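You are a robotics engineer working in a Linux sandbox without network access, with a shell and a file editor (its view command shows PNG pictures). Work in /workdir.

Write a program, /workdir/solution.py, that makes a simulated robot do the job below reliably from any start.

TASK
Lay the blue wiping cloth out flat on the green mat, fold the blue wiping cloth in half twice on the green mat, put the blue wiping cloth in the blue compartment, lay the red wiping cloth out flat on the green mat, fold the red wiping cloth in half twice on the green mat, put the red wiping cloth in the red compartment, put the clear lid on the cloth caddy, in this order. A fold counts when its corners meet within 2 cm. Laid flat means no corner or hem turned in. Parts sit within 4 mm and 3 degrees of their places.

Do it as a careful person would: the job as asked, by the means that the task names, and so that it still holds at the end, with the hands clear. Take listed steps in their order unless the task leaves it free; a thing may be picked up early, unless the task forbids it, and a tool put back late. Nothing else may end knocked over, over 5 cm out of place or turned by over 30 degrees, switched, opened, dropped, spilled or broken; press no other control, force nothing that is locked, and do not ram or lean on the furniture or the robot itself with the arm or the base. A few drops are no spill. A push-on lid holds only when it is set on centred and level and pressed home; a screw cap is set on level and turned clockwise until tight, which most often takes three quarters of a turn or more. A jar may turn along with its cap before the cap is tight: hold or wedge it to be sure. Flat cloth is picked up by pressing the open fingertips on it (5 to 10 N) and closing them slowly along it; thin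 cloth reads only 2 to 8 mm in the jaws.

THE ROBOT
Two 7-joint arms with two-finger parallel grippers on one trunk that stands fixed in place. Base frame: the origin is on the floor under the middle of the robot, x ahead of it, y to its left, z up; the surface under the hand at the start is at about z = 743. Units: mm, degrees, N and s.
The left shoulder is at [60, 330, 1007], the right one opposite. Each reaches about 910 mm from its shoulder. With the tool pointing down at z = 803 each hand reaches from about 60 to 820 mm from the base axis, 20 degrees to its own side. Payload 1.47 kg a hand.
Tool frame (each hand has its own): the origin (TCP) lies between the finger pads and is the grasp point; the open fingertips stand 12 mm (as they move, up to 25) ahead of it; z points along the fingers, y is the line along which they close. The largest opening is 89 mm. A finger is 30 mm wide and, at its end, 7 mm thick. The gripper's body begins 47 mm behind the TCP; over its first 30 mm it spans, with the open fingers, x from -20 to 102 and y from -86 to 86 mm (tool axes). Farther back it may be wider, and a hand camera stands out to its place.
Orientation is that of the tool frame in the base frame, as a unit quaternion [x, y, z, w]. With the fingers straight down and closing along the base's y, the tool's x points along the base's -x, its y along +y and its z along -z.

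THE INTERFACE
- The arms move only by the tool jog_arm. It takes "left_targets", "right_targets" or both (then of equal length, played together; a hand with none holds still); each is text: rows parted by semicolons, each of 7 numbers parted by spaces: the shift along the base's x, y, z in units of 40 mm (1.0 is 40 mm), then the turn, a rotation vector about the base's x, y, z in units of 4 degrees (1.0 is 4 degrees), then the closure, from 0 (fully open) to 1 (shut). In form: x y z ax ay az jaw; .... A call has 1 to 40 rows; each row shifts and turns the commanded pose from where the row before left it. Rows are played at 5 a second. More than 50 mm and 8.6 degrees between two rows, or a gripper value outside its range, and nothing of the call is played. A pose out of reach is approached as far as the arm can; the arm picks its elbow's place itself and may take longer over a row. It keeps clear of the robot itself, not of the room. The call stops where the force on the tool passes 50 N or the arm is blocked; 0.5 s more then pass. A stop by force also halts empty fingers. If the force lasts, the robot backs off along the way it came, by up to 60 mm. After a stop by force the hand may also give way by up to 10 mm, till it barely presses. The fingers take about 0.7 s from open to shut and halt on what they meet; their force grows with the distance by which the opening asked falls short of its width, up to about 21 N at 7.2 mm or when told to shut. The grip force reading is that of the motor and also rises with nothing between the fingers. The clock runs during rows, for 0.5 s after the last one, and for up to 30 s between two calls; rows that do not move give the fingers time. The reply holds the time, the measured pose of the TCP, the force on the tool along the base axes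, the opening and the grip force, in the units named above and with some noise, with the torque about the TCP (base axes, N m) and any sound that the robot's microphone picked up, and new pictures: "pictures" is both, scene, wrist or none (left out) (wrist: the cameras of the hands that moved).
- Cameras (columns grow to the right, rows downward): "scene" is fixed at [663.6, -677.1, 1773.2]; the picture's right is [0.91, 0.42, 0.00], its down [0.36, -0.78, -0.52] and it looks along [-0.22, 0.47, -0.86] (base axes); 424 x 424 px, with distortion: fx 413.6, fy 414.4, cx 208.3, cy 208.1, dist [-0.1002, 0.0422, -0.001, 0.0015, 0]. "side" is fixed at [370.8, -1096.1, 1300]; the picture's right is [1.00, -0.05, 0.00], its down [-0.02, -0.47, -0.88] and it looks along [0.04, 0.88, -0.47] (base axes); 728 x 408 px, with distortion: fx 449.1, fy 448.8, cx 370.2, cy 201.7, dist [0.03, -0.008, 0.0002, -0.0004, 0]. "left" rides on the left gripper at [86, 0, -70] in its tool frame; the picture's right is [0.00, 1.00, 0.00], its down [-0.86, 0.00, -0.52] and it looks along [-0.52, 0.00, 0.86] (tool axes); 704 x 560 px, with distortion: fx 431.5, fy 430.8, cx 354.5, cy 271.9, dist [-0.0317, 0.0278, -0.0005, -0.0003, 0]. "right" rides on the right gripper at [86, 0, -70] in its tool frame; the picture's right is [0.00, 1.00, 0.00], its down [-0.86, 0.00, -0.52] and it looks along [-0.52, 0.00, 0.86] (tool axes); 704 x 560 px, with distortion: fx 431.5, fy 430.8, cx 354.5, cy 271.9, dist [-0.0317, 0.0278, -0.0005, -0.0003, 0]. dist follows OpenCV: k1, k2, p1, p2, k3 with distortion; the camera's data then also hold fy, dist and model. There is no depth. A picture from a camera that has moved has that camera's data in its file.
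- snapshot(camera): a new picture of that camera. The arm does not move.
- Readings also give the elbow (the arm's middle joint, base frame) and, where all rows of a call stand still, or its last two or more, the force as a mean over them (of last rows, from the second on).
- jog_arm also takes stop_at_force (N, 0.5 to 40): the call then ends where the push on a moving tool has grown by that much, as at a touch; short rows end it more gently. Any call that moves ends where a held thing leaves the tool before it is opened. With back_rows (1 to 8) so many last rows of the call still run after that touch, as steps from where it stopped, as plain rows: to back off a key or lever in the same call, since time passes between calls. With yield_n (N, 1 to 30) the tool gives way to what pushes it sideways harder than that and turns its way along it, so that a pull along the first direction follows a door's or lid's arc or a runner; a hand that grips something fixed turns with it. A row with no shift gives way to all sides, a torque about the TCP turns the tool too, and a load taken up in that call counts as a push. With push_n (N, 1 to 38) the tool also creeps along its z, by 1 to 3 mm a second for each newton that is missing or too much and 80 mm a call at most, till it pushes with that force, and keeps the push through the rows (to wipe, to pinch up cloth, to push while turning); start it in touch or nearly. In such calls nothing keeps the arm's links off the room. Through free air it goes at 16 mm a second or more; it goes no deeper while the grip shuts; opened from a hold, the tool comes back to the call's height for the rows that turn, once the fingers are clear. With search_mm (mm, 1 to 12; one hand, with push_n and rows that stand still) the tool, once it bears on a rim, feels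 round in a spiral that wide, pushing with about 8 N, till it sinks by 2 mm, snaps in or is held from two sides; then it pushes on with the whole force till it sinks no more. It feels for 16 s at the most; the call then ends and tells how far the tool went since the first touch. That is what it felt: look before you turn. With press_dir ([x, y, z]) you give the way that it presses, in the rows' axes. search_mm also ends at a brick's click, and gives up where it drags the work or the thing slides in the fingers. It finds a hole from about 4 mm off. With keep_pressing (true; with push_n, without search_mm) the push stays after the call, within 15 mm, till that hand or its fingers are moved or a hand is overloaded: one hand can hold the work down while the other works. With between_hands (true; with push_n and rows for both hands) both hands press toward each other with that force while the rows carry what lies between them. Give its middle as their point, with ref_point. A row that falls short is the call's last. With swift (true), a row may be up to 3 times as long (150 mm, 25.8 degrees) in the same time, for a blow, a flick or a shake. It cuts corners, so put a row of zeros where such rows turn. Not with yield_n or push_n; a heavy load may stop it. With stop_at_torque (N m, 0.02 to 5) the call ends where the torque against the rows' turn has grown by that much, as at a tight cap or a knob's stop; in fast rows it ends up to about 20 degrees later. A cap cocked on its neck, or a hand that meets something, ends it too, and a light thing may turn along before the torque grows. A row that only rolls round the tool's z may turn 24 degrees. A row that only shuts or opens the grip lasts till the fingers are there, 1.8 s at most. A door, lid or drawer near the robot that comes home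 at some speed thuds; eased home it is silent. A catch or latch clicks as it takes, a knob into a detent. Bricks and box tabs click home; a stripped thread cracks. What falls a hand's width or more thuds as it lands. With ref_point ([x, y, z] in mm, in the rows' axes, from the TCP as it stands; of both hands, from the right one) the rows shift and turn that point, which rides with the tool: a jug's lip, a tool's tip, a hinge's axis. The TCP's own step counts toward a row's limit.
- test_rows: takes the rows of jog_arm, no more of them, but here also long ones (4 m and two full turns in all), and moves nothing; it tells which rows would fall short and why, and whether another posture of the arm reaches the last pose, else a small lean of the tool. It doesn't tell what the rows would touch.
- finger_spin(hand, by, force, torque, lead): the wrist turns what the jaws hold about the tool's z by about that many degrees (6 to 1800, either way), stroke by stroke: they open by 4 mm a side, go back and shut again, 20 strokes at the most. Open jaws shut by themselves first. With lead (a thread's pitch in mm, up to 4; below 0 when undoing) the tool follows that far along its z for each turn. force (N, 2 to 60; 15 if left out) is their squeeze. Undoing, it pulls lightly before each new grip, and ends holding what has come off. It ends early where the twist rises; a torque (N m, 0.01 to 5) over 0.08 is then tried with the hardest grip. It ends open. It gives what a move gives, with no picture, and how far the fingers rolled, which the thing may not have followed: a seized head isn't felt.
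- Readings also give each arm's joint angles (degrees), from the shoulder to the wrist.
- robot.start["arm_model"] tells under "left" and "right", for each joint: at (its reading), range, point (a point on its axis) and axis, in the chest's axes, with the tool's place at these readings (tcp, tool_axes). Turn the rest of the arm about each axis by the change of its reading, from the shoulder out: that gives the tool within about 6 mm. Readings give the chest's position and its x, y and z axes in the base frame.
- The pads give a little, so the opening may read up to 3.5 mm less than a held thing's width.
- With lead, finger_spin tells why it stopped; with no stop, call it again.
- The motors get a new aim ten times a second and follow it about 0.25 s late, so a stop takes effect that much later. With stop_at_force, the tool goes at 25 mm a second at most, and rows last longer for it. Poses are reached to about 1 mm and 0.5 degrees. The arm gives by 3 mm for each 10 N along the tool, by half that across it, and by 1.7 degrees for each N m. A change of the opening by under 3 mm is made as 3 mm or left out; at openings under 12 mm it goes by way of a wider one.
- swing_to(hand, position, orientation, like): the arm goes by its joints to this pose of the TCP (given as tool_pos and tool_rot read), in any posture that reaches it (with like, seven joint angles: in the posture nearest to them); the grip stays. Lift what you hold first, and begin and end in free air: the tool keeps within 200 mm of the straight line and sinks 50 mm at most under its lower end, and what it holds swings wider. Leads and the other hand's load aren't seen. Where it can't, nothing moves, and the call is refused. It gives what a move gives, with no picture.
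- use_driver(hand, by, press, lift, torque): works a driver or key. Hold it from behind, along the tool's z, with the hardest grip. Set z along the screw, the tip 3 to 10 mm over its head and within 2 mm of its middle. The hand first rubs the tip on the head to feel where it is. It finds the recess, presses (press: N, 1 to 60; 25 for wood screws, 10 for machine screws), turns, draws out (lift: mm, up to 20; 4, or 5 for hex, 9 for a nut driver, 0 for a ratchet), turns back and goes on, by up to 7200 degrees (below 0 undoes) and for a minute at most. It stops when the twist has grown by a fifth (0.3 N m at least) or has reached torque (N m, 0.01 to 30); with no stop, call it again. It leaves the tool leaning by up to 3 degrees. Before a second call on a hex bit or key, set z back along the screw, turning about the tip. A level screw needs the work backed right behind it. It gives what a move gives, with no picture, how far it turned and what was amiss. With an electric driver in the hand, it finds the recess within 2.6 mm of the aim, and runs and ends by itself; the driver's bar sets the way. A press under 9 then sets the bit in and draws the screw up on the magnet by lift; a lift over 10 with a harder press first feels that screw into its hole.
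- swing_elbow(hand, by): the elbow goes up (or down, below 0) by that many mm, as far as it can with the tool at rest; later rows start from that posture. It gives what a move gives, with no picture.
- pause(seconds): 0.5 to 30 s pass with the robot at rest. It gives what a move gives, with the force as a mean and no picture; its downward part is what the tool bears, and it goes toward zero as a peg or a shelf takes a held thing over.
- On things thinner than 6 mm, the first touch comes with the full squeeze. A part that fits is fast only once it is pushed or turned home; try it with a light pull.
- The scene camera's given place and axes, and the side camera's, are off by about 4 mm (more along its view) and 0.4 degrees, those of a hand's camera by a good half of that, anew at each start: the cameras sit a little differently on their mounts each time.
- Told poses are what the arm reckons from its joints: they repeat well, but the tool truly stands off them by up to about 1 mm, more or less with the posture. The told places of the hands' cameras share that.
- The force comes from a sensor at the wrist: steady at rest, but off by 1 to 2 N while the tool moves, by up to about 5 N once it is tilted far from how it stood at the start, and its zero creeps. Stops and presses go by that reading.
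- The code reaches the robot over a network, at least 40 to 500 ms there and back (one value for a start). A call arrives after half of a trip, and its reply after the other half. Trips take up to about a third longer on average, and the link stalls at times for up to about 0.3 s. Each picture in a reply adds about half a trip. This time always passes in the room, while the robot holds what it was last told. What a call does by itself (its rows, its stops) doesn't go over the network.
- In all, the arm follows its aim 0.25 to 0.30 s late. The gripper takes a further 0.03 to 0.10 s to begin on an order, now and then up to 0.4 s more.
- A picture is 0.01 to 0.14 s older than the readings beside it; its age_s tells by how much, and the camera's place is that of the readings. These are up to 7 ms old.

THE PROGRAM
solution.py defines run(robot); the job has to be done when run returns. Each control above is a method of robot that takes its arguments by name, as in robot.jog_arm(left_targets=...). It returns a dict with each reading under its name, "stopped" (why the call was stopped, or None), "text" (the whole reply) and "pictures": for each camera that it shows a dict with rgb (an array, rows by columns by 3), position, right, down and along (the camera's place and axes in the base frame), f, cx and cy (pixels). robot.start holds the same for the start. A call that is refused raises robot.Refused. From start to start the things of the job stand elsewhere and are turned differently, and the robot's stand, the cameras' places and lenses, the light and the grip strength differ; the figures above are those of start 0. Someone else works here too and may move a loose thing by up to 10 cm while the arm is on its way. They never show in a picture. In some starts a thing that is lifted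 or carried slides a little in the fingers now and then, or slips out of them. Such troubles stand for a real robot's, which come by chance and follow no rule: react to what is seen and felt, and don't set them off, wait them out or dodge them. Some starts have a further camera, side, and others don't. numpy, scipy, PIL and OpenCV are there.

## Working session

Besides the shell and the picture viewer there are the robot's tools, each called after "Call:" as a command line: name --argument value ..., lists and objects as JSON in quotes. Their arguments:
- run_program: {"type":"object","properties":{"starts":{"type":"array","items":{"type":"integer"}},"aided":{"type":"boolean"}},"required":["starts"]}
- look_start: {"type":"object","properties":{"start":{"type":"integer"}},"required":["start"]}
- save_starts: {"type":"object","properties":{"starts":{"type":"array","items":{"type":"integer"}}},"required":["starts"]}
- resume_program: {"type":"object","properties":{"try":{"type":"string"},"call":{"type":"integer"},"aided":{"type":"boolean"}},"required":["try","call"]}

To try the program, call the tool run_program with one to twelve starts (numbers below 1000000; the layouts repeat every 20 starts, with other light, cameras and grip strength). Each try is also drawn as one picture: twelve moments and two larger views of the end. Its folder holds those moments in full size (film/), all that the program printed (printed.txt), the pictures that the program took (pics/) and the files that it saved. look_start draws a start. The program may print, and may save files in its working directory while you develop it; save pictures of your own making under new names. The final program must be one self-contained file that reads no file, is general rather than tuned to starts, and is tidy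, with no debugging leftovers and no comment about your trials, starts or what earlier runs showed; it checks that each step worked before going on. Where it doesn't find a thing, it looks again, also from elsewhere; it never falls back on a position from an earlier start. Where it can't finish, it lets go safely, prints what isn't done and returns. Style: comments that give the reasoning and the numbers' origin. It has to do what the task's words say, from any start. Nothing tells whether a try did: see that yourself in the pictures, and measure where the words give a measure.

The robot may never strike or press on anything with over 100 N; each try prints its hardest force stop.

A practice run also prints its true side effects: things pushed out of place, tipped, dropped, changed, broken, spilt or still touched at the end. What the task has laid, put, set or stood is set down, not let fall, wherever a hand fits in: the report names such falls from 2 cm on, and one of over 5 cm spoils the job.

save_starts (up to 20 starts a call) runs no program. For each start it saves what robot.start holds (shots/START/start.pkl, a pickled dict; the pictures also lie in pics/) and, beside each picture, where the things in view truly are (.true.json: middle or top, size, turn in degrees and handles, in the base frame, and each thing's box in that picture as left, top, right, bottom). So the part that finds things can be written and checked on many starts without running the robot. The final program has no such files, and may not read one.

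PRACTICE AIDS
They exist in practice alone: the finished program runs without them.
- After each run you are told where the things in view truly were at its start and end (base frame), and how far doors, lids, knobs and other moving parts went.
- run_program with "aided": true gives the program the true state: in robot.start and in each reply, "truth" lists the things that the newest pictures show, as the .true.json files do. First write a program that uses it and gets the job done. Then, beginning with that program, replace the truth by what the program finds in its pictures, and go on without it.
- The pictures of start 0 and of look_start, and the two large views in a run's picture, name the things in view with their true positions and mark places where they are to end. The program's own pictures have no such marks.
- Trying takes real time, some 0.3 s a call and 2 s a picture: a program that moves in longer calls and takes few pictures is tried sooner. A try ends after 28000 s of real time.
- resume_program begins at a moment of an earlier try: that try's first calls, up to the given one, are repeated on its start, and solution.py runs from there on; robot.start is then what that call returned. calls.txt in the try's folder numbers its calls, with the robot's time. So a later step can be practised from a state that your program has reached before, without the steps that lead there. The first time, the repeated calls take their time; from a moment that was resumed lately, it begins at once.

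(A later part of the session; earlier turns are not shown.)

```bash
cd /workdir; cat src/b_vision.py
```

```text
# ---------------------------------------------------------------- vision

SIDE = 274.0        # a cloth's side, measured on one that lies flat
SEEN = SIDE + 7     # the same in an outline, which takes in some blur and shadow
CELL = SIDE / 4     # its white stripes part it into 4 by 4 squares
STRIPE = 5.4        # their width; each square has one along two of its sides


def project(shot, points):
    """Pixels of base-frame points; points that the lens model cannot place get -9."""
    d = np.asarray(points, float) - shot["position"]
    depth = d @ shot["along"]
    x, y = d @ shot["right"] / np.maximum(depth, 1), d @ shot["down"] / np.maximum(depth, 1)
    k1, k2, p1, p2, k3 = shot.get("dist", np.zeros(5))
    r = x * x + y * y
    gain = 1 + r * (k1 + r * (k2 + r * k3))
    u = shot["cx"] + shot["f"] * (x * gain + 2 * p1 * x * y + p2 * (r + 2 * x * x))
    v = shot["cy"] + shot.get("fy", shot["f"]) * (y * gain + p1 * (r + 2 * y * y) + 2 * p2 * x * y)
    return np.where(((depth < 1) | (r > 1.6))[..., None], -9.0, np.stack([u, v], -1))


def rays(shot, pixels):
    """Base-frame directions of pixels."""
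    lens = np.array([[shot["f"], 0, shot["cx"]], [0, shot.get("fy", shot["f"]), shot["cy"]], [0, 0, 1]])
    flat = cv2.undistortPoints(np.asarray(pixels, float).reshape(-1, 1, 2), lens,
                               np.asarray(shot.get("dist", np.zeros(5)), float))[:, 0]
    return shot["along"] + flat[:, :1] * shot["right"] + flat[:, 1:] * shot["down"]


def finger_mask(shot):
    """The part of a hand camera's picture that its own fingers cover."""
    mask = np.zeros(shot["rgb"].shape[:2], np.uint8)
    if "hand" in shot:
        tip, axes, opening = shot["hand"]
        end = 2 - tip_shortfall(opening)
        for side in (1, -1):
            # 30 mm wide, and thicker toward the knuckle than the 7 mm at the end.
            box = [[x, side * (opening / 2 + y), z] for x in (-17, 17)
                   for y, z in ((-2, end), (10, end), (-2, -62), (34, -62), (18, end - 25))]
            d = (tip + np.array(box) @ axes.T) - shot["position"]
            pixels = np.stack([d @ shot["right"], d @ shot["down"]], 1) / (d @ shot["along"])[:, None]
            pixels = pixels * shot["f"] + [shot["cx"], shot["cy"]]
            cv2.fillConvexPoly(mask, cv2.convexHull(pixels.astype(np.int32)), 1)
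    return mask


def colour_mask(rgb, colour):
    """Ratios of the channels, so that shade and exposure drop out."""
    r, g, b = (cv2.GaussianBlur(rgb.astype(np.float32), (0, 0), 0.7) + 2).transpose(2, 0, 1)
    if colour == "blue":
        return (b > 1.4 * r) & (b > 1.13 * g) & (b > 28)
    if colour == "red":
        # Green no higher than a little over blue keeps orange things out.
        return (r > 1.6 * g) & (r > 1.5 * b) & (g < 1.6 * b) & (r > 32)
    return (g > 1.25 * r) & (g > 1.08 * b) & (g > 20)


def disc(size):
    return cv2.getStructuringElement(cv2.MORPH_ELLIPSE, (size, size))


class TopView:
    """A picture laid onto a plane (level, or rising along y by `tilt`), a pixel a mm, indexed [x, y]."""

    def __init__(self, shot, centre, half=(330, 380), z=MAT_Z + 1.5, tilt=0.0):
        self.shot = shot
        self.origin = np.round(np.asarray(centre, float) - half)
        x, y = np.meshgrid(*(self.origin[i] + np.arange(2 * half[i]) for i in (0, 1)), indexing="ij")
        run, rise = np.multiply.outer(heading(tilt), y - centre[1])
        pixels = project(shot, np.stack([x, centre[1] + run, z + rise], -1)).astype(np.float32)
        self.rgb = cv2.remap(shot["rgb"], pixels, None, cv2.INTER_LINEAR)
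        free = 1 - finger_mask(shot)
        free[:1], free[-1:], free[:, :1], free[:, -1:] = 0, 0, 0, 0
        self.seen = cv2.remap(free, pixels, None, cv2.INTER_NEAREST)
        self.seen[:1], self.seen[-1:], self.seen[:, :1], self.seen[:, -1:] = 0, 0, 0, 0
        # Stripes and hems are near grey, the cloth between them is not.
        smooth = cv2.GaussianBlur(self.rgb.astype(np.float32), (0, 0), 0.8) + 2
        self.greyness = smooth.min(2) / smooth.max(2)
        self.stripes = cv2.morphologyEx(self.greyness, cv2.MORPH_TOPHAT, disc(13))

    def sample(self, layer, points):
        index = np.moveaxis(np.asarray(points, float) - self.origin, -1, 0)
        return map_coordinates(layer.astype(np.float32), index, order=1)

    def patches(self, mask, least=1500):
        """The connected parts of a mask with their holes filled, largest first."""
        mask = cv2.morphologyEx(mask.astype(np.uint8) & self.seen, cv2.MORPH_OPEN, disc(3))
        mask = cv2.morphologyEx(mask, cv2.MORPH_CLOSE, disc(11))  # bridges the 5 mm stripes
        found = cv2.findContours(mask, cv2.RETR_EXTERNAL, cv2.CHAIN_APPROX_NONE)[0]
        found = sorted((c for c in found if cv2.contourArea(c) >= least), key=cv2.contourArea)
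        return [Patch(self, c) for c in found[::-1]]

    def cloths(self, colour):
        body = colour_mask(self.rgb, colour)
        green = colour_mask(self.rgb, "green")
        # A pale hem shows only against the mat: it is what lies between the two colours.
        near = [cv2.dilate(m.astype(np.uint8), disc(13)) > 0 for m in (body, green)]
        table = cv2.morphologyEx((~body & ~green).astype(np.uint8), cv2.MORPH_OPEN, disc(13)) > 0
        return self.patches(body | (near[0] & near[1] & ~green & ~table))


class Patch:
    """An outline in a top view. It runs anticlockwise, so the inside is on its left."""

    def __init__(self, view, contour):
        self.view = view
        self.mask = np.zeros(view.seen.shape, np.uint8)
        cv2.drawContours(self.mask, [contour], -1, 1, -1)
        self.area = float(self.mask.sum())
        self.centre = np.argwhere(self.mask).mean(0) + view.origin
        points = contour[:, 0, ::-1].astype(float) + view.origin
        if np.sum(points[:, 0] * np.roll(points[:, 1], -1) - points[:, 1] * np.roll(points[:, 0], -1)) < 0:
            points = points[::-1]
        # Smoothed over the pixel steps, with a point each millimetre.
        points = sum(np.roll(points, k, 0) for k in range(-2, 3)) / 5
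        run = np.concatenate([[0], np.cumsum(np.linalg.norm(np.diff(points, axis=0), axis=1))])
        self.outline = np.stack([np.interp(np.arange(run[-1]), run, points[:, i]) for i in (0, 1)], 1)
        self.hidden = view.sample(cv2.erode(view.seen, disc(9)), self.outline) < 0.5
        self.whole = self.hidden.sum() < 12

    def box(self):
        """Smallest rectangle round it: centre, the axis nearest to x, size along and across that."""
        centre, size, angle = cv2.minAreaRect(self.outline.astype(np.float32))
        axis, size = np.array([np.cos(np.radians(angle)), np.sin(np.radians(angle))]), np.array(size)
        if abs(axis[0]) < abs(axis[1]):
            axis, size = across(axis), size[::-1]
        return np.array(centre), axis * np.sign(axis[0]), size

    def square(self):
        """Corners of a four-sided patch, where its sides meet: near left, far left, far right, near right."""
        centre, axis, size = self.box()
        local = (self.outline - centre) @ np.stack([axis, across(axis)], 1) / (size / 2)
        sides = []
        for k, sign in ((0, -1), (1, 1), (0, 1), (1, -1)):
            points = self.outline[(sign * local[:, k] > 0.6) & (abs(local[:, 1 - k]) < 0.8)]
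            sides.append(fit_line(points) if len(points) > 10 else
                         (centre + sign * size[k] / 2 * (axis, across(axis))[k], (across(axis), axis)[k]))
        return np.array([crossing(*sides[k], *sides[(k + 1) % 4]) for k in range(4)])

    def tips(self):
        """The same corners as they lie: a slack side draws its corner in from where the sides meet."""
        nearest = [np.linalg.norm(self.outline - end, axis=1).argmin() for end in self.square()]
        return np.array([crossing(*fit_line(self.stretch(i + 6, i + 30)), *fit_line(self.stretch(i - 6, i - 30)))
                         for i in nearest])

    def sides(self):
        """Left, far, right and near side, from tip to tip."""
        tips = self.tips()
        return np.linalg.norm(np.roll(tips, -1, 0) - tips, axis=1)

    def skew(self):
        """How far it is sheared from one side to the other; its diagonals differ by 1.41 times that."""
        tips = self.tips()
        return (length(tips[0] - tips[2]) - length(tips[1] - tips[3])) / np.sqrt(2)

    def flaws(self):
        """The most that a corner is cut off, and the deepest dent in a side."""
        ends = self.square()
        cut = max(np.linalg.norm(self.outline - end, axis=1).min() for end in ends)
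        depth = np.min([abs((self.outline - end) @ across(unit(side)))
                        for end, side in zip(ends, np.roll(ends, -1, 0) - ends)], 0)
        return float(cut), float(depth.max())

    def stripe(self, point, along):
        """The middle of the stripe that runs `along` within 20 mm of the point."""
        aside, run = np.arange(-20, 20.1, 0.5), np.arange(-14.0, 15.0, 2.0)
        points = point + aside[:, None, None] * across(along) + run[:, None] * along
        grey = np.median(self.view.sample(self.view.greyness, points), 1)
        peak = np.clip(grey - (np.median(grey) + grey.max()) / 2, 1e-9, None)
        return point + peak @ aside / peak.sum() * across(along)

    def wide_hem(self, way):
        """Of the hems toward `way` and away from it, one is a full stripe wide: the way to that one."""
        offset, whites = self.outline - self.centre, []
        between = abs(offset @ across(way)) < 0.35 * np.ptp(offset @ across(way))
        for side in (way, -way):
            edge = self.outline[between & (offset @ side > 0)]
            grey = self.view.sample(self.view.greyness, edge - np.arange(-1.0, 11.0)[:, None, None] * side)
            whites.append(np.median(np.clip(grey - grey[-1], 0, None).sum(0)))
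        return way if whites[0] > whites[1] else -way

    def halfway(self, point, along):
        """The cloth's middle line near the point: the edge of the middle stripe toward the wide hem."""
        return self.stripe(point, along) + STRIPE / 2 * self.wide_hem(across(along))

    def stretch(self, first, last):
        return self.outline[np.arange(first, last, 1 if last > first else -1) % len(self.outline)]

    def plain_round(self, point):
        """How far from the point the nearest stripe is, hems apart; 15 stray pixels do not count."""
        inner = cv2.erode(self.mask & self.view.seen, disc(15)) > 0
        marks = np.argwhere(inner & (self.view.stripes > 0.13)) + self.view.origin
        return min([CELL, *np.sort(np.linalg.norm(marks - point, axis=1))[15:16]])

    def corners(self):
        """The outline's sharp outward bends."""
        ahead, behind = (np.roll(self.outline, k, 0) - self.outline for k in (-22, 22))
        angle = np.degrees(np.arctan2(ahead[:, 0] * behind[:, 1] - ahead[:, 1] * behind[:, 0],
                                      (ahead * behind).sum(1))) % 360
        least = np.min([np.roll(angle, k) for k in range(-20, 21)], 0)
        return [Corner(self, i) for i in np.flatnonzero((angle == least) & (angle < 135))
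                if not self.hidden[i]]

    def hems(self):
        """Long straight runs of the outline from an own corner: (doubt, first end, last end)."""
        corners, found = self.corners(), []
        for corner in corners:
            for sense in (1, -1) if corner.doubt < 4 else ():
                points = self.stretch(corner.index, corner.index + sense * int(SEEN + 25))
                hidden = self.hidden[(corner.index + sense * np.arange(len(points))) % len(self.hidden)]
                run = 0
                for k in range(60, len(points), 4):
                    bow = abs((points[:k] - points[0]) @ across(unit(points[k] - points[0]))).max()
                    bend = unit(points[k] - points[k - 12]) @ unit(points[k] - points[0])
                    if bow > 16 or bend < 0.8 or hidden[k]:
                        break
                    run = k
                end, doubt = points[run], 5.0
                for other in corners:
                    if length(other.place - points[run]) < 14:
                        end, doubt = other.place, min(other.doubt, 5.0)
                missing = SEEN - length(end - corner.place)
                if -14 < missing < 75:
                    found.append((corner.doubt + doubt + abs(missing) / 7, *(corner.place, end)[::sense]))
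        return found

    def foothold(self, wish, ridge, opening, room=24):
        """The place nearest to `wish` where both open fingertips stand on the cloth."""
        shifts = np.mgrid[-room:room + 1:2, -room:room + 1:2].reshape(2, -1).T
        shifts = shifts[np.argsort(np.linalg.norm(shifts, axis=1))]
        cover = []
        for side in (1, -1):
            sole = [u * ridge + side * (opening / 2 + v) * across(ridge)
                    for u in np.linspace(-14, 14, 8) for v in (1, 4, 7)]
            cover.append(self.view.sample(self.mask, wish + shifts[:, None] + np.array(sole)).mean(1))
        cover = np.minimum(*cover)
        return wish + shifts[np.argmax(cover >= min(0.85, cover.max()))]


def fit_line(points):
    """Middle and direction (first to last) of points."""
    middle = points.mean(0)
    way = np.linalg.svd(points - middle, full_matrices=False)[2][0]
    return middle, way * np.sign(way @ (points[-1] - points[0]))


def crossing(a, way_a, b, way_b):
    return a + way_a * np.linalg.lstsq(np.stack([way_a, -way_b], 1), b - a, rcond=None)[0][0]


class Corner:
    """A bend of a cloth's outline, and how much it looks like one of the cloth's own corners."""

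    def __init__(self, patch, index):
        self.index = index
        self.place = patch.outline[index]
        (a, self.ahead), (b, self.behind) = (fit_line(patch.stretch(index + 6 * s, index + 48 * s)) for s in (1, -1))
        self.inward = unit(self.ahead + self.behind)
        meet = crossing(a, self.ahead, b, self.behind)
        if abs(self.ahead @ self.behind) < 0.77 and length(meet - self.place) < 8:
            self.place = meet
        near = patch.stretch(index - 10, index + 11)
        bend = np.degrees(np.arccos(np.clip(unit(near[0] - near[10]) @ unit(near[20] - near[10]), -1, 1)))
        # An own corner is sharp and a whole cell from any stripe; no other place is more than half a cell.
        self.doubt = (CELL - patch.plain_round(self.place)) / 11 + max(0.0, bend - 90) / 28


LID = np.array([366.0, 184.0])  # the lid and the caddy's rim, measured in top views
RIM_Z = TABLE_Z + 50            # this and the lid's heights were measured by touch
SEAT_Z = RIM_Z - 7              # the lid stands on a 7 mm lip, which goes down inside the rim
PLATE = 10.0                    # the lid's top over the foot of that lip
KNOB = 30.0                     # the middle of its knob's head over the same; it is as wide


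def fit_rim(view, centre, turns, search):
    """Centre and turn of the lid-sized rectangle with the sharpest edges near a guess."""
    light = np.log(view.rgb.astype(np.float32).mean(2) + 8)
    seen, best = cv2.erode(view.seen, disc(9)), (-1.0, centre, 0.0)
    for turn in turns:
        axes, score, middle = (heading(turn), across(heading(turn))), 1.0, np.array(centre, float)
        for k, (out, along) in enumerate((axes, axes[::-1])):
            # Both edges are searched a little farther than `search`, as the size is known to 2 mm.
            deep = np.arange(-search - 3, search + 3.5, 0.5)
            run = np.linspace(-0.4, 0.4, 40) * LID[1 - k]
            edges = []
            for side in (1, -1):
                points = centre + (side * LID[k] / 2 + deep)[:, None, None] * out + run[:, None] * along
                step = view.sample(light, points + out) - view.sample(light, points - out)
                edges.append(abs(np.median(step * view.sample(seen, points), 1)))
            pairs = np.sqrt(np.outer(*edges)) * (abs(deep[:, None] - deep) <= 3)
            i, j = np.unravel_index(pairs.argmax(), pairs.shape)
            score, middle = score * np.sqrt(pairs[i, j]), middle + (deep[i] + deep[j]) / 2 * out
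        best = max(best, (score, middle, float(turn)), key=lambda b: b[0])
    return best[1], best[2], best[0]


def knobs_in(view):
    """Places that look like the lid's knob: 30 mm wide with a dark outline (its top may shine)."""
    light = np.log(view.rgb.astype(np.float32).max(2) + 40)
    radius = np.hypot(*np.mgrid[-30:31, -30:31])
    sector = np.degrees(np.arctan2(*np.mgrid[-30:31, -30:31])) % 360 // 45

    def mean(layer, k, low, high):
        part = ((sector == k) & (radius > low) & (radius < high)).astype(np.float32)
        return cv2.filter2D(layer, -1, part / part.sum())

    # The outline has to show all the way round, which rules out edges and corners of dark things.
    darkest = cv2.erode(light, disc(5))
    contrast = np.min([mean(light, k, 21, 27) - mean(darkest, k, 12, 15) for k in range(8)], 0)
    contrast *= cv2.erode(view.seen, disc(55))
    peaks = np.argwhere((contrast == cv2.dilate(contrast, disc(41))) & (contrast > 0.42))  # a knob has 0.6 or more
    ways, reach = np.stack([heading(a) for a in range(0, 360, 10)]), np.arange(11.0, 20.0, 0.25)
    for peak in sorted(peaks, key=lambda p: -contrast[tuple(p)])[:3]:
        place = peak + view.origin
        for _ in range(2):
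            rise = np.gradient(view.sample(light, place + reach[:, None, None] * ways), axis=0)
            place = place + 2 * (reach[rise.argmax(0)] @ ways) / len(ways)
        yield place, contrast[tuple(peak)]


def caddy_in(shot, near):
    """Centre and turn of the open caddy, or None."""
    view = TopView(shot, near, (330, 260), RIM_Z)
    floors = [view.patches(colour_mask(view.rgb, colour), 12000) for colour in ("blue", "red")]
    pairs = [(a.box()[0], b.box()[0]) for a in floors[0] for b in floors[1] if 130 < length(a.centre - b.centre) < 200]
    if not pairs:
        return None
    blue, red = pairs[0]
    turn = (np.degrees(np.arctan2(*(red - blue)[::-1])) + 90) % 180 - 90
    # The floors lie deeper than the rim, so they seem nearer to the camera's foot than they are.
    eye = shot["position"]
    centre = eye[:2] + ((blue + red) / 2 - eye[:2]) * (eye[2] - MAT_Z) / (eye[2] - RIM_Z)
    centre, turn, _ = fit_rim(view, centre, turn + np.arange(-5, 5.1, 0.25), 7)
    return np.array([*centre, turn])


def lid_in(shot, near):
    """Centre, turn and tilt of the lid: on the table, on the caddy, or leaning on it; or None."""
    best = (0.02, None)  # in log light its edges step by 0.1 or more, the knob's outline by 0.6
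    # Leaning on the caddy's long wall, it is tilted by 16 degrees at least and 33 at most.
    for foot, tilt in ((TABLE_Z, 0), (SEAT_Z + 3, 0), *((TABLE_Z + 92 * heading(t)[1], t) for t in (18, 24, 30))):
        upright, back = heading(tilt)
        for knob, contrast in knobs_in(TopView(shot, near, (250, 220), foot + KNOB * upright)):
            centre = knob + [0, (KNOB - PLATE) * back]
            view = TopView(shot, centre, (220, 220), foot + PLATE * upright, tilt)
            turn = fit_rim(view, centre, np.arange(-45, 45, 1.5), 5)[1]
            turn, sharpness = fit_rim(view, centre, turn + np.arange(-1.5, 1.6, 0.25), 5)[1:]
            best = max(best, (sharpness * contrast, np.array([*centre, turn, tilt])), key=lambda b: b[0])
    return best[1]
```

```bash
cd /workdir; for s in 28 35; do echo == $s; grep -h "^mat \|seen\|^R " runs/070_start$s/log.txt | cut -c1-130 | head -44 | tail -30; done
```

```text
== 28
     seen sides [261, 265, 273, 274] cut 15 dent 11 skew 18 area 0.970 at [434, 86] +0
R hem back=6 way -1 0.97 -> 0.98 
     seen sides [272, 258, 267, 272] cut 17 dent 12 skew -17 area 0.969 at [436, 90] +1
R hem back=6 way -1 0.98 -> 0.97 
     seen sides [261, 266, 275, 276] cut 15 dent 11 skew 14 area 0.965 at [437, 87] +1
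R hem back=6 way -1 0.97 -> 0.98 
     seen sides [273, 258, 268, 274] cut 17 dent 12 skew -17 area 0.969 at [433, 89] +2
R hem back=6 way -1 0.98 -> 0.97 
     seen sides [261, 267, 274, 277] cut 15 dent 11 skew 14 area 0.970 at [435, 88] +1
R hem back=6 way -1 0.97 -> 0.97 
     seen sides [273, 259, 267, 275] cut 17 dent 12 skew -16 area 0.968 at [431, 91] +3
R hem back=6 way -1 0.97 -> 0.97 
     seen sides [260, 267, 274, 275] cut 15 dent 11 skew 15 area 0.962 at [436, 87] +1
R hem back=6 way -1 0.97 -> 0.98 
     seen sides [272, 261, 266, 273] cut 17 dent 13 skew -17 area 0.966 at [432, 88] +2
R hem back=6 way -1 0.98 -> 0.96 
     seen sides [263, 265, 275, 275] cut 15 dent 11 skew 15 area 0.963 at [436, 89] +2
R hem back=6 way -1 0.96 -> 0.97 
     seen sides [271, 260, 266, 273] cut 16 dent 12 skew -16 area 0.966 at [432, 89] +2
R hem back=6 way -1 0.97 -> 0.96 
     seen sides [262, 265, 271, 275] cut 15 dent 11 skew 16 area 0.968 at [430, 89] +2
R hem back=6 way -1 0.96 -> 0.98 
     seen sides [272, 259, 267, 272] cut 17 dent 12 skew -15 area 0.971 at [432, 90] +2
R hem back=6 way -1 0.98 -> 0.97 
     seen sides [263, 265, 276, 278] cut 15 dent 11 skew 14 area 0.971 at [433, 91] +2
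R hem back=6 way -1 0.97 -> 0.98 
     seen sides [273, 258, 268, 274] cut 17 dent 12 skew -17 area 0.964 at [431, 88] +2
R hem back=6 way -1 0.98 -> 0.97 
     seen sides [263, 266, 274, 277] cut 15 dent 11 skew 14 area 0.970 at [432, 90] +2
R hem back=6 way -1 0.97 -> 0.98 flat
== 35
     seen sides [270, 253, 266, 269] cut 17 dent 12 skew -10 area 0.944 at [479, 91] +1
R hem back=6 way -1 0.97 -> 0.98 
     seen sides [254, 263, 268, 269] cut 16 dent 11 skew 9 area 0.944 at [480, 80] -2
R hem back=6 way -1 0.98 -> 0.98 
     seen sides [271, 252, 268, 271] cut 17 dent 12 skew -9 area 0.949 at [479, 90] +1
R hem back=6 way -1 0.98 -> 0.98 
     seen sides [256, 263, 269, 272] cut 16 dent 12 skew 10 area 0.947 at [483, 83] -1
R hem back=6 way -1 0.98 -> 0.97 
     seen sides [271, 253, 266, 270] cut 17 dent 12 skew -9 area 0.947 at [479, 90] +1
R hem back=6 way -1 0.97 -> 0.99 
     seen sides [254, 264, 268, 273] cut 16 dent 12 skew 9 area 0.943 at [482, 81] -3
R hem back=6 way -1 0.99 -> 0.98 
     seen sides [271, 256, 263, 269] cut 17 dent 12 skew -9 area 0.944 at [478, 89] +1
R hem back=6 way -1 0.98 -> 0.98 
     seen sides [254, 264, 269, 272] cut 16 dent 11 skew 9 area 0.948 at [480, 81] -2
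R hem back=6 way -1 0.98 -> 0.98 
     seen sides [271, 252, 266, 270] cut 17 dent 12 skew -9 area 0.947 at [478, 89] +1
R hem back=6 way -1 0.98 -> 0.98 
     seen sides [255, 262, 271, 272] cut 16 dent 12 skew 7 area 0.945 at [479, 82] -2
R hem back=6 way -1 0.98 -> 0.98 
     seen sides [272, 257, 262, 271] cut 17 dent 12 skew -7 area 0.942 at [481, 91] +2
R hem back=6 way -1 0.98 -> 0.98 
     seen sides [253, 263, 268, 271] cut 16 dent 11 skew 9 area 0.941 at [480, 82] -3
R hem back=6 way -1 0.98 -> 0.98 
     seen sides [271, 254, 267, 269] cut 17 dent 12 skew -9 area 0.948 at [483, 88] +0
R hem back=6 way -1 0.98 -> 0.98 
     seen sides [252, 264, 269, 270] cut 16 dent 11 skew 7 area 0.941 at [480, 84] -2
R hem back=6 way -1 0.98 -> 0.97 
     seen sides [266, 255, 265, 271] cut 17 dent 12 skew -10 area 0.943 at [482, 85] -2
R hem back=6 way -1 0.97 -> 0.98 
```

```bash
cd /workdir; for s in 37 29 21 34 36; do echo == $s; grep -h "^mat \|^R f2\|^R stow\|scoop\|take \|carry_in" runs/070_start$s/log.txt | cut -c1-150; done; head -5 runs/070_start37/calls.txt; cat /tmp/st.py
```

```text
== 37
mat [487.9  96.5] [489.0, 95.0, 743.0] {'right': array([ 2.41837918, -4.29440438]), 'left': array([2.41248813, 0.41184709])}
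     scoop [array([ 1.3, -0.3]), array([ 2.3, -0.4])] [12.2, 4.2]
R f2 over=3 inset=30 anchor=16 24 [[4, 6, -9], [2, 6, -5], [-2, -2, 6], [-4, -10, 8]]
177s >> carry_in 388,233,5 383,225,16 382,218,18 389,234,1 0.25
     take sdeep=48 sp=7
     scoop [array([3.4, 0.1])] [4.6]
R stow 40 [[6, 22, -8], [-2, -2, -5], [3, -5, 6], [-6, -14, 6]] [-72, 47] [-4, -12]
== 29
mat [488.9  -3.7] [489.0, -5.0, 743.0] {'right': array([ 1.79818605, -1.555659  ]), 'left': array([-2.04032597, -3.69565099])}
     scoop [array([2.4, 0.2]), array([ 0.9, -0. ])] [10.4, 4.3]
R f2 over=3 inset=19 anchor=10 16 [[6, 2, -5], [-1, 4, -3], [-2, -10, 1], [-2, 2, 6]]
178s >> carry_in 380,137,3 379,135,12 379,123,7 387,135,1 0.26
     take sdeep=42 sp=7
     scoop [array([3.2, 0.2])] [10.4]
R stow 44 [[8, 21, -6], [-8, -20, -3], [-2, 0, 2], [0, -1, 6]] [-62, 66] [0, 2]
     scoop [array([ 2.5, -0.9]), array([1.2, 0.6])] [4.3, 6.8]
== 21
mat [488.2  44.4] [489.0, 45.0, 743.0] {'right': array([-4.06489342, -1.43756466]), 'left': array([-2.43060738,  3.38105699])}
     scoop [array([ 1.7, -0.4]), array([1.5, 0.2])] [4.5, 10.2]
R f2 over=3 inset=19 anchor=10 29 [[0, 8, -8], [0, 4, -4], [-2, 4, 4], [1, -16, 8]]
182s >> carry_in 382,183,13 384,184,4 384,188,1 385,163,16 0.26
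     take sdeep=36 sp=10
     scoop [array([3.8, 0.3])] [10.2]
R stow 127 [[-50, 13, -33], [-43, -30, -25], [39, 3, 21], [55, 13, 38]] [-24, 73] [10, 24]
     scoop [array([1.8, 0. ]), array([1.1, 0. ])] [12.5, 2.9]
R f2 over=3 inset=30 anchor=16 190 [[-19, 40, -5], [-33, 36, -3], [-28, 38, -2], [81, -114, 9]]
== 34
mat [440.4  -4.5] [439.0, -5.0, 743.0] {'right': array([ 0.33564759, -3.00463285]), 'left': array([ 0.81412026, -0.34582394])}
     scoop [array([ 1.1, -0.9]), array([1.5, 1. ])] [2.9, 4.0]
     scoop [array([ 1.7, -0.9]), array([ 1. , -0.1])] [3.2, 3.2]
R f2 over=8 inset=30 anchor=10 25 [[-5, -5, -9], [3, 7, -8], [0, -11, 6], [2, 10, 10]]
538s >> carry_in 380,133,4 377,115,18 379,136,22 372,121,3 0.26
     take sdeep=48 sp=7
     scoop [array([4.2, 0.5])] [4.0]
R stow 37 [[-1, 15, -7], [-3, 0, -6], [1, -19, 7], [4, 3, 7]] [-64, 55] [-2, -8]
== 36
mat [489.6  94.7] [489.0, 95.0, 743.0] {'right': array([-1.19177233,  2.56257242]), 'left': array([ 2.92633511, -1.7399147 ])}
     scoop [array([ 0.9, -0.8]), array([ 2.3, -0.1])] [4.0, 3.2]
R f2 over=3 inset=30 anchor=16 24 [[3, 9, -7], [-1, 7, -5], [5, -14, 1], [-6, -1, 10]]
307s >> carry_in 385,225,3 380,217,18 391,204,9 389,227,1 0.28
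     take sdeep=42 sp=10
     scoop [array([3.4, 0.3])] [9.6]
R stow 94 [[-36, -33, -29], [-10, 15, -9], [20, 4, 13], [26, 13, 26]] [-40, 73] [7, 24]
     scoop [array([ 0.9, -0.7]), array([2. , 0.3])] [10.4, 4.4]
R f2 over=8 inset=19 anchor=16 16 [[2, 2, -6], [3, 3, -5], [-5, 1, 5], [0, -7, 7]]
530s >> carry_in 389,227,3 388,226,2 386,217,15 381,225,13 0.27
     take sdeep=42 sp=10
     scoop [array([3.5, 0.6])] [6.4]
R stow 25 [[4, 6, -7], [1, 5, -5], [-4, -14, 6], [0, 2, 7]] [-64, 61] [-3, -4]
1 3.9 s jog_arm
2 3.9 s snapshot
3 7.7 s jog_arm
4 7.7 s snapshot
5 11.3 s jog_arm
import json,glob,numpy as np
for f in sorted(glob.glob('runs/070_*/rec.jsonl')):
    for l in open(f):
        r=json.loads(l)
        if r['kind']=='stow':
            b,h,a=(np.array(r[k]['k']) for k in ('before','hang','after')); o=np.argsort(b[:,2],kind='stable')
            tip=r['hang']['tips']['right']
            print(f.split('/')[1][9:],r['colour'],r['v'],'pic',r['pic0'],r['pic'],'w',tip[3],'\n   before',(b[o]-[*tip[:2],743]).round().astype(int).tolist(),'\n   moved ',(h-b)[o].round().astype(int).tolist(),'\n   after ',(a[o]-[*r['centre'],743]).round().astype(int).tolist())
```

```bash
cd /workdir; grep "pic\|seen" runs/070_start28/log.txt | tail -14 | cut -c1-120; grep "pic\|seen" runs/070_start35/log.txt | tail -6| cut -c1-120; cat dev/show.py | head -30
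```

```text
559s pic 31 right 295,223,2 304,-49,1 576,-44,1 549,210,18 0.97
     seen sides [263, 265, 275, 275] cut 15 dent 11 skew 15 area 0.963 at [436, 89] +2
587s pic 32 right 566,231,2 297,221,1 301,-50,1 555,-22,18 0.96
     seen sides [271, 260, 266, 273] cut 16 dent 12 skew -16 area 0.966 at [432, 89] +2
614s pic 33 right 291,224,2 303,-50,1 571,-42,2 545,210,18 0.98
     seen sides [262, 265, 271, 275] cut 15 dent 11 skew 16 area 0.968 at [430, 89] +2
643s pic 34 right 565,232,2 294,219,1 302,-50,1 557,-21,18 0.97
     seen sides [272, 259, 267, 272] cut 17 dent 12 skew -15 area 0.971 at [432, 90] +2
669s pic 35 right 292,225,2 303,-50,1 575,-41,1 546,213,18 0.98
     seen sides [263, 265, 276, 278] cut 15 dent 11 skew 14 area 0.971 at [433, 91] +2
697s pic 36 right 567,230,2 296,221,1 299,-51,1 555,-23,18 0.97
     seen sides [273, 258, 268, 274] cut 17 dent 12 skew -17 area 0.964 at [431, 88] +2
722s pic 37 right 292,226,2 301,-50,1 573,-44,1 546,211,18 0.98
     seen sides [263, 266, 274, 277] cut 15 dent 11 skew 14 area 0.970 at [432, 90] +2
605s pic 30 right 353,225,1 343,-49,1 613,-55,1 600,194,17 0.97
     seen sides [252, 264, 269, 270] cut 16 dent 11 skew 7 area 0.941 at [480, 84] -2
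630s pic 31 right 622,218,1 351,223,1 344,-49,1 594,-33,17 0.98
     seen sides [266, 255, 265, 271] cut 17 dent 12 skew -10 area 0.943 at [482, 85] -2
654s pic 32 right 611,233,1 337,221,1 350,-51,1 599,-20,17 0.98
     seen sides [270, 256, 265, 270] cut 17 dent 12 skew -10 area 0.947 at [479, 91] +2
import sys, pickle, glob, os
exec(''.join(open(f).read() for f in sorted(glob.glob('/workdir/src/*.py'))))
ims = []; sz = int(sys.argv[2]); R = int(os.environ.get('R', 230))
for f in sys.argv[3:]:
    shot, t, tips, col, _ = pickle.load(open(f, 'rb'))
    if shot['along'][2] > -0.8:
        im = cv2.resize(shot['rgb'][:, 72:632, ::-1], (sz, sz), interpolation=cv2.INTER_AREA)
    else:
        c = shot['position'][:2] + shot['along'][:2] * (743 - shot['position'][2]) / shot['along'][2]
        v = TopView(shot, c); Ps = v.cloths(col)
        P = min(Ps, key=lambda p: length(p.centre - c)) if Ps else None
        if P is not None: c = (P.outline.min(0) + P.outline.max(0)) / 2
        v = TopView(shot, c, (R, R)); Ps = v.cloths(col)
        im = v.rgb[:, :, ::-1].copy(); im[v.seen == 0] //= 3
        px = lambda p: (int(round(p[1] - v.origin[1])), int(round(p[0] - v.origin[0])))
        if t and 'own_corners' in t:
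            for k in t['own_corners']: cv2.circle(im, px(k), 7, (0, 255, 255), 1)
        if Ps and not os.environ.get('PLAIN'):
            P = min(Ps, key=lambda p: length(p.centre - c))
            for k in P.corners(): cv2.putText(im, '%.1f' % k.doubt, px(k.place - 22 * k.inward + [4, -12]), 0, 0.6, (0, 0, 0), 2)
        g = f.replace('k_', 'p_')
        if os.path.exists(g):
            for h, (xy, yaw, *_) in pickle.load(open(g, 'rb')).items():
                r = np.array([np.cos(np.radians(yaw)), np.sin(np.radians(yaw))])
                for s in (1, -1): cv2.line(im, px(xy + s * 21 * across(r) - 15 * r), px(xy + s * 21 * across(r) + 15 * r), (255, 0, 255), 3)
        im = cv2.resize(im, (sz, sz), interpolation=cv2.INTER_AREA)
    cv2.putText(im, f.split('/')[-2].replace('_start', ' s') + ' ' + f[-6:-4] + (' %.2f' % t['lies_open'] if t and 'lies_open' in t else ''), (4, 14), 0, 0.45, (0, 255, 255), 1)
    ims.append(im)
cols = int(sys.argv[1])
while len(ims) % cols: ims.append(np.zeros_like(ims[0]))
```

```bash
cd /workdir; R=170 PLAIN=1 python3 dev/show.py 3 400 runs/070_start28/k_3[4-6].pkl runs/070_start35/k_3[0-2].pkl
```

```text
(no output)
```

View /workdir/t.png

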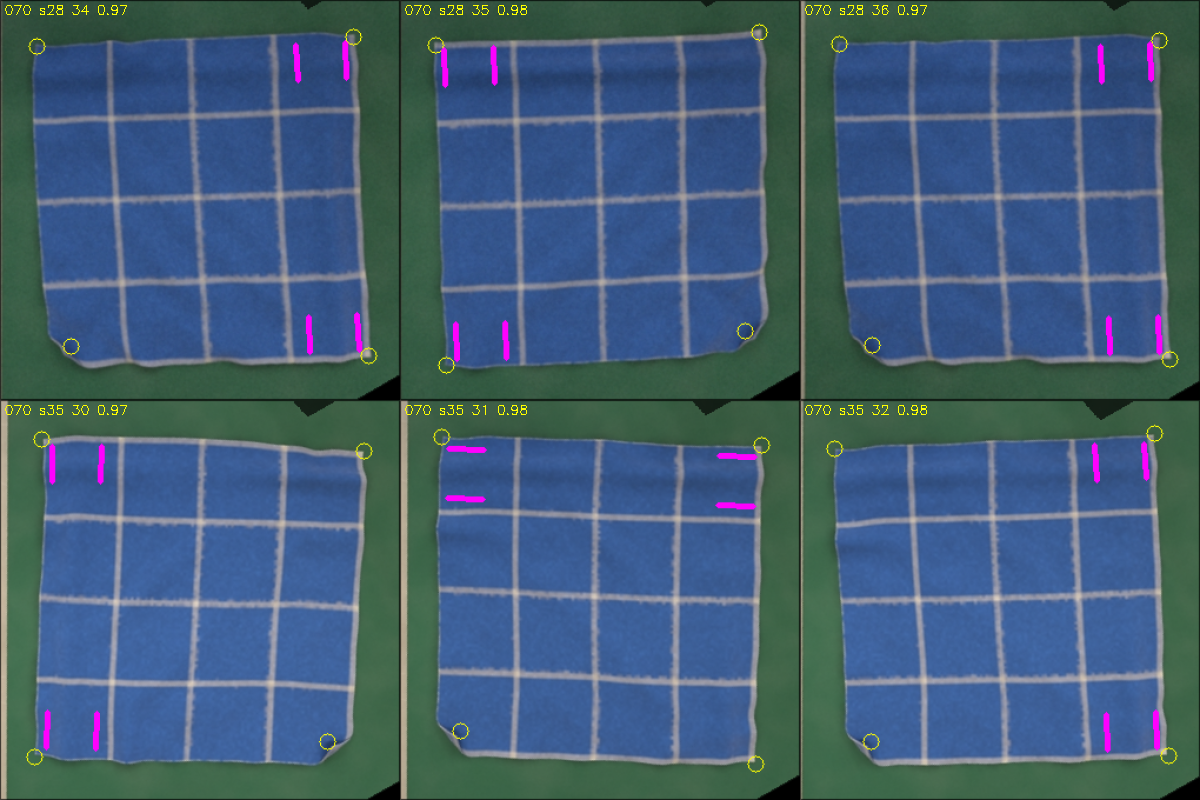

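```bash
cd /workdir; python3 /tmp/st.py
```

```text
21 blue sdeep=36 sp=10 pic 12 14 w 10.2 
   before [[-65, 107, 1], [-65, 103, 4], [-67, 102, 13], [-64, 82, 16]] 
   moved  [[-8, 3, 0], [-8, 4, 0], [-7, 4, 1], [-7, 4, -1]] 
   after  [[-74, 86, 2], [31, 86, 73], [15, 76, 56], [-67, 43, 10]]
23 blue sdeep=36 sp=7 pic 25 27 w 10.0 
   before [[-77, 89, 1], [-75, 94, 3], [-76, 91, 16], [-74, 76, 19]] 
   moved  [[-9, 5, 0], [-10, 5, 0], [-9, 4, 0], [-8, 4, 0]] 
   after  [[-66, 76, 3], [30, 49, 53], [42, 37, 47], [-87, 42, 11]]
29 blue sdeep=42 sp=7 pic 12 14 w 10.4 
   before [[-63, 91, 1], [-70, 93, 3], [-71, 79, 7], [-71, 91, 12]] 
   moved  [[-4, 9, 0], [-4, 9, 0], [-5, 4, -1], [-4, 8, 1]] 
   after  [[-54, 88, 4], [-64, 66, 12], [-70, 46, 7], [-62, 66, 16]]
31 blue sdeep=36 sp=10 pic 27 29 w 9.9 
   before [[-87, 82, 1], [-87, 80, 3], [-73, 27, 14], [-89, 77, 15]] 
   moved  [[-10, 6, 0], [-9, 6, 0], [-5, 7, 1], [-9, 6, 0]] 
   after  [[-58, 80, 2], [30, 80, 80], [-16, 50, 11], [32, 72, 72]]
34 blue sdeep=48 sp=7 pic 33 35 w 4.0 
   before [[-80, 73, 3], [-72, 85, 4], [-75, 67, 18], [-73, 88, 22]] 
   moved  [[-1, 9, 1], [-1, 10, 0], [0, 1, -1], [0, 1, -1]] 
   after  [[-68, 56, 7], [-66, 70, 6], [-64, 36, 20], [-60, 58, 20]]
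36 blue sdeep=42 sp=10 pic 20 22 w 9.6 
   before [[-62, 98, 1], [-66, 96, 3], [-60, 75, 9], [-71, 88, 18]] 
   moved  [[4, 15, 0], [4, 16, 0], [-2, 11, -2], [3, 16, 0]] 
   after  [[-50, 88, 24], [-14, 86, 59], [-76, 40, 4], [-20, 77, 46]]
36 red sdeep=42 sp=10 pic 34 36 w 6.4 
   before [[-66, 94, 2], [-65, 95, 3], [-73, 93, 13], [-68, 85, 15]] 
   moved  [[3, 10, 0], [3, 10, 0], [4, 9, 2], [0, 6, 0]] 
   after  [[-60, 67, 3], [-63, 66, 5], [-64, 63, 17], [-68, 47, 16]]
37 blue sdeep=48 sp=7 pic 12 14 w 4.6 
   before [[-60, 94, 1], [-61, 93, 5], [-66, 85, 16], [-67, 78, 18]] 
   moved  [[1, -5, 0], [0, -5, 0], [1, -4, 0], [-1, -2, -1]] 
   after  [[-66, 68, 2], [-74, 44, 5], [-69, 42, 16], [-78, 32, 16]]
38 blue sdeep=36 sp=10 pic 20 22 w 9.2 
   before [[-69, 98, 1], [-72, 95, 3], [-69, 79, 16], [-75, 83, 27]] 
   moved  [[6, 14, 0], [6, 15, 0], [3, 11, 0], [5, 14, 0]] 
   after  [[-43, 89, 14], [38, 43, 38], [-80, 34, 10], [22, 58, 34]]
```

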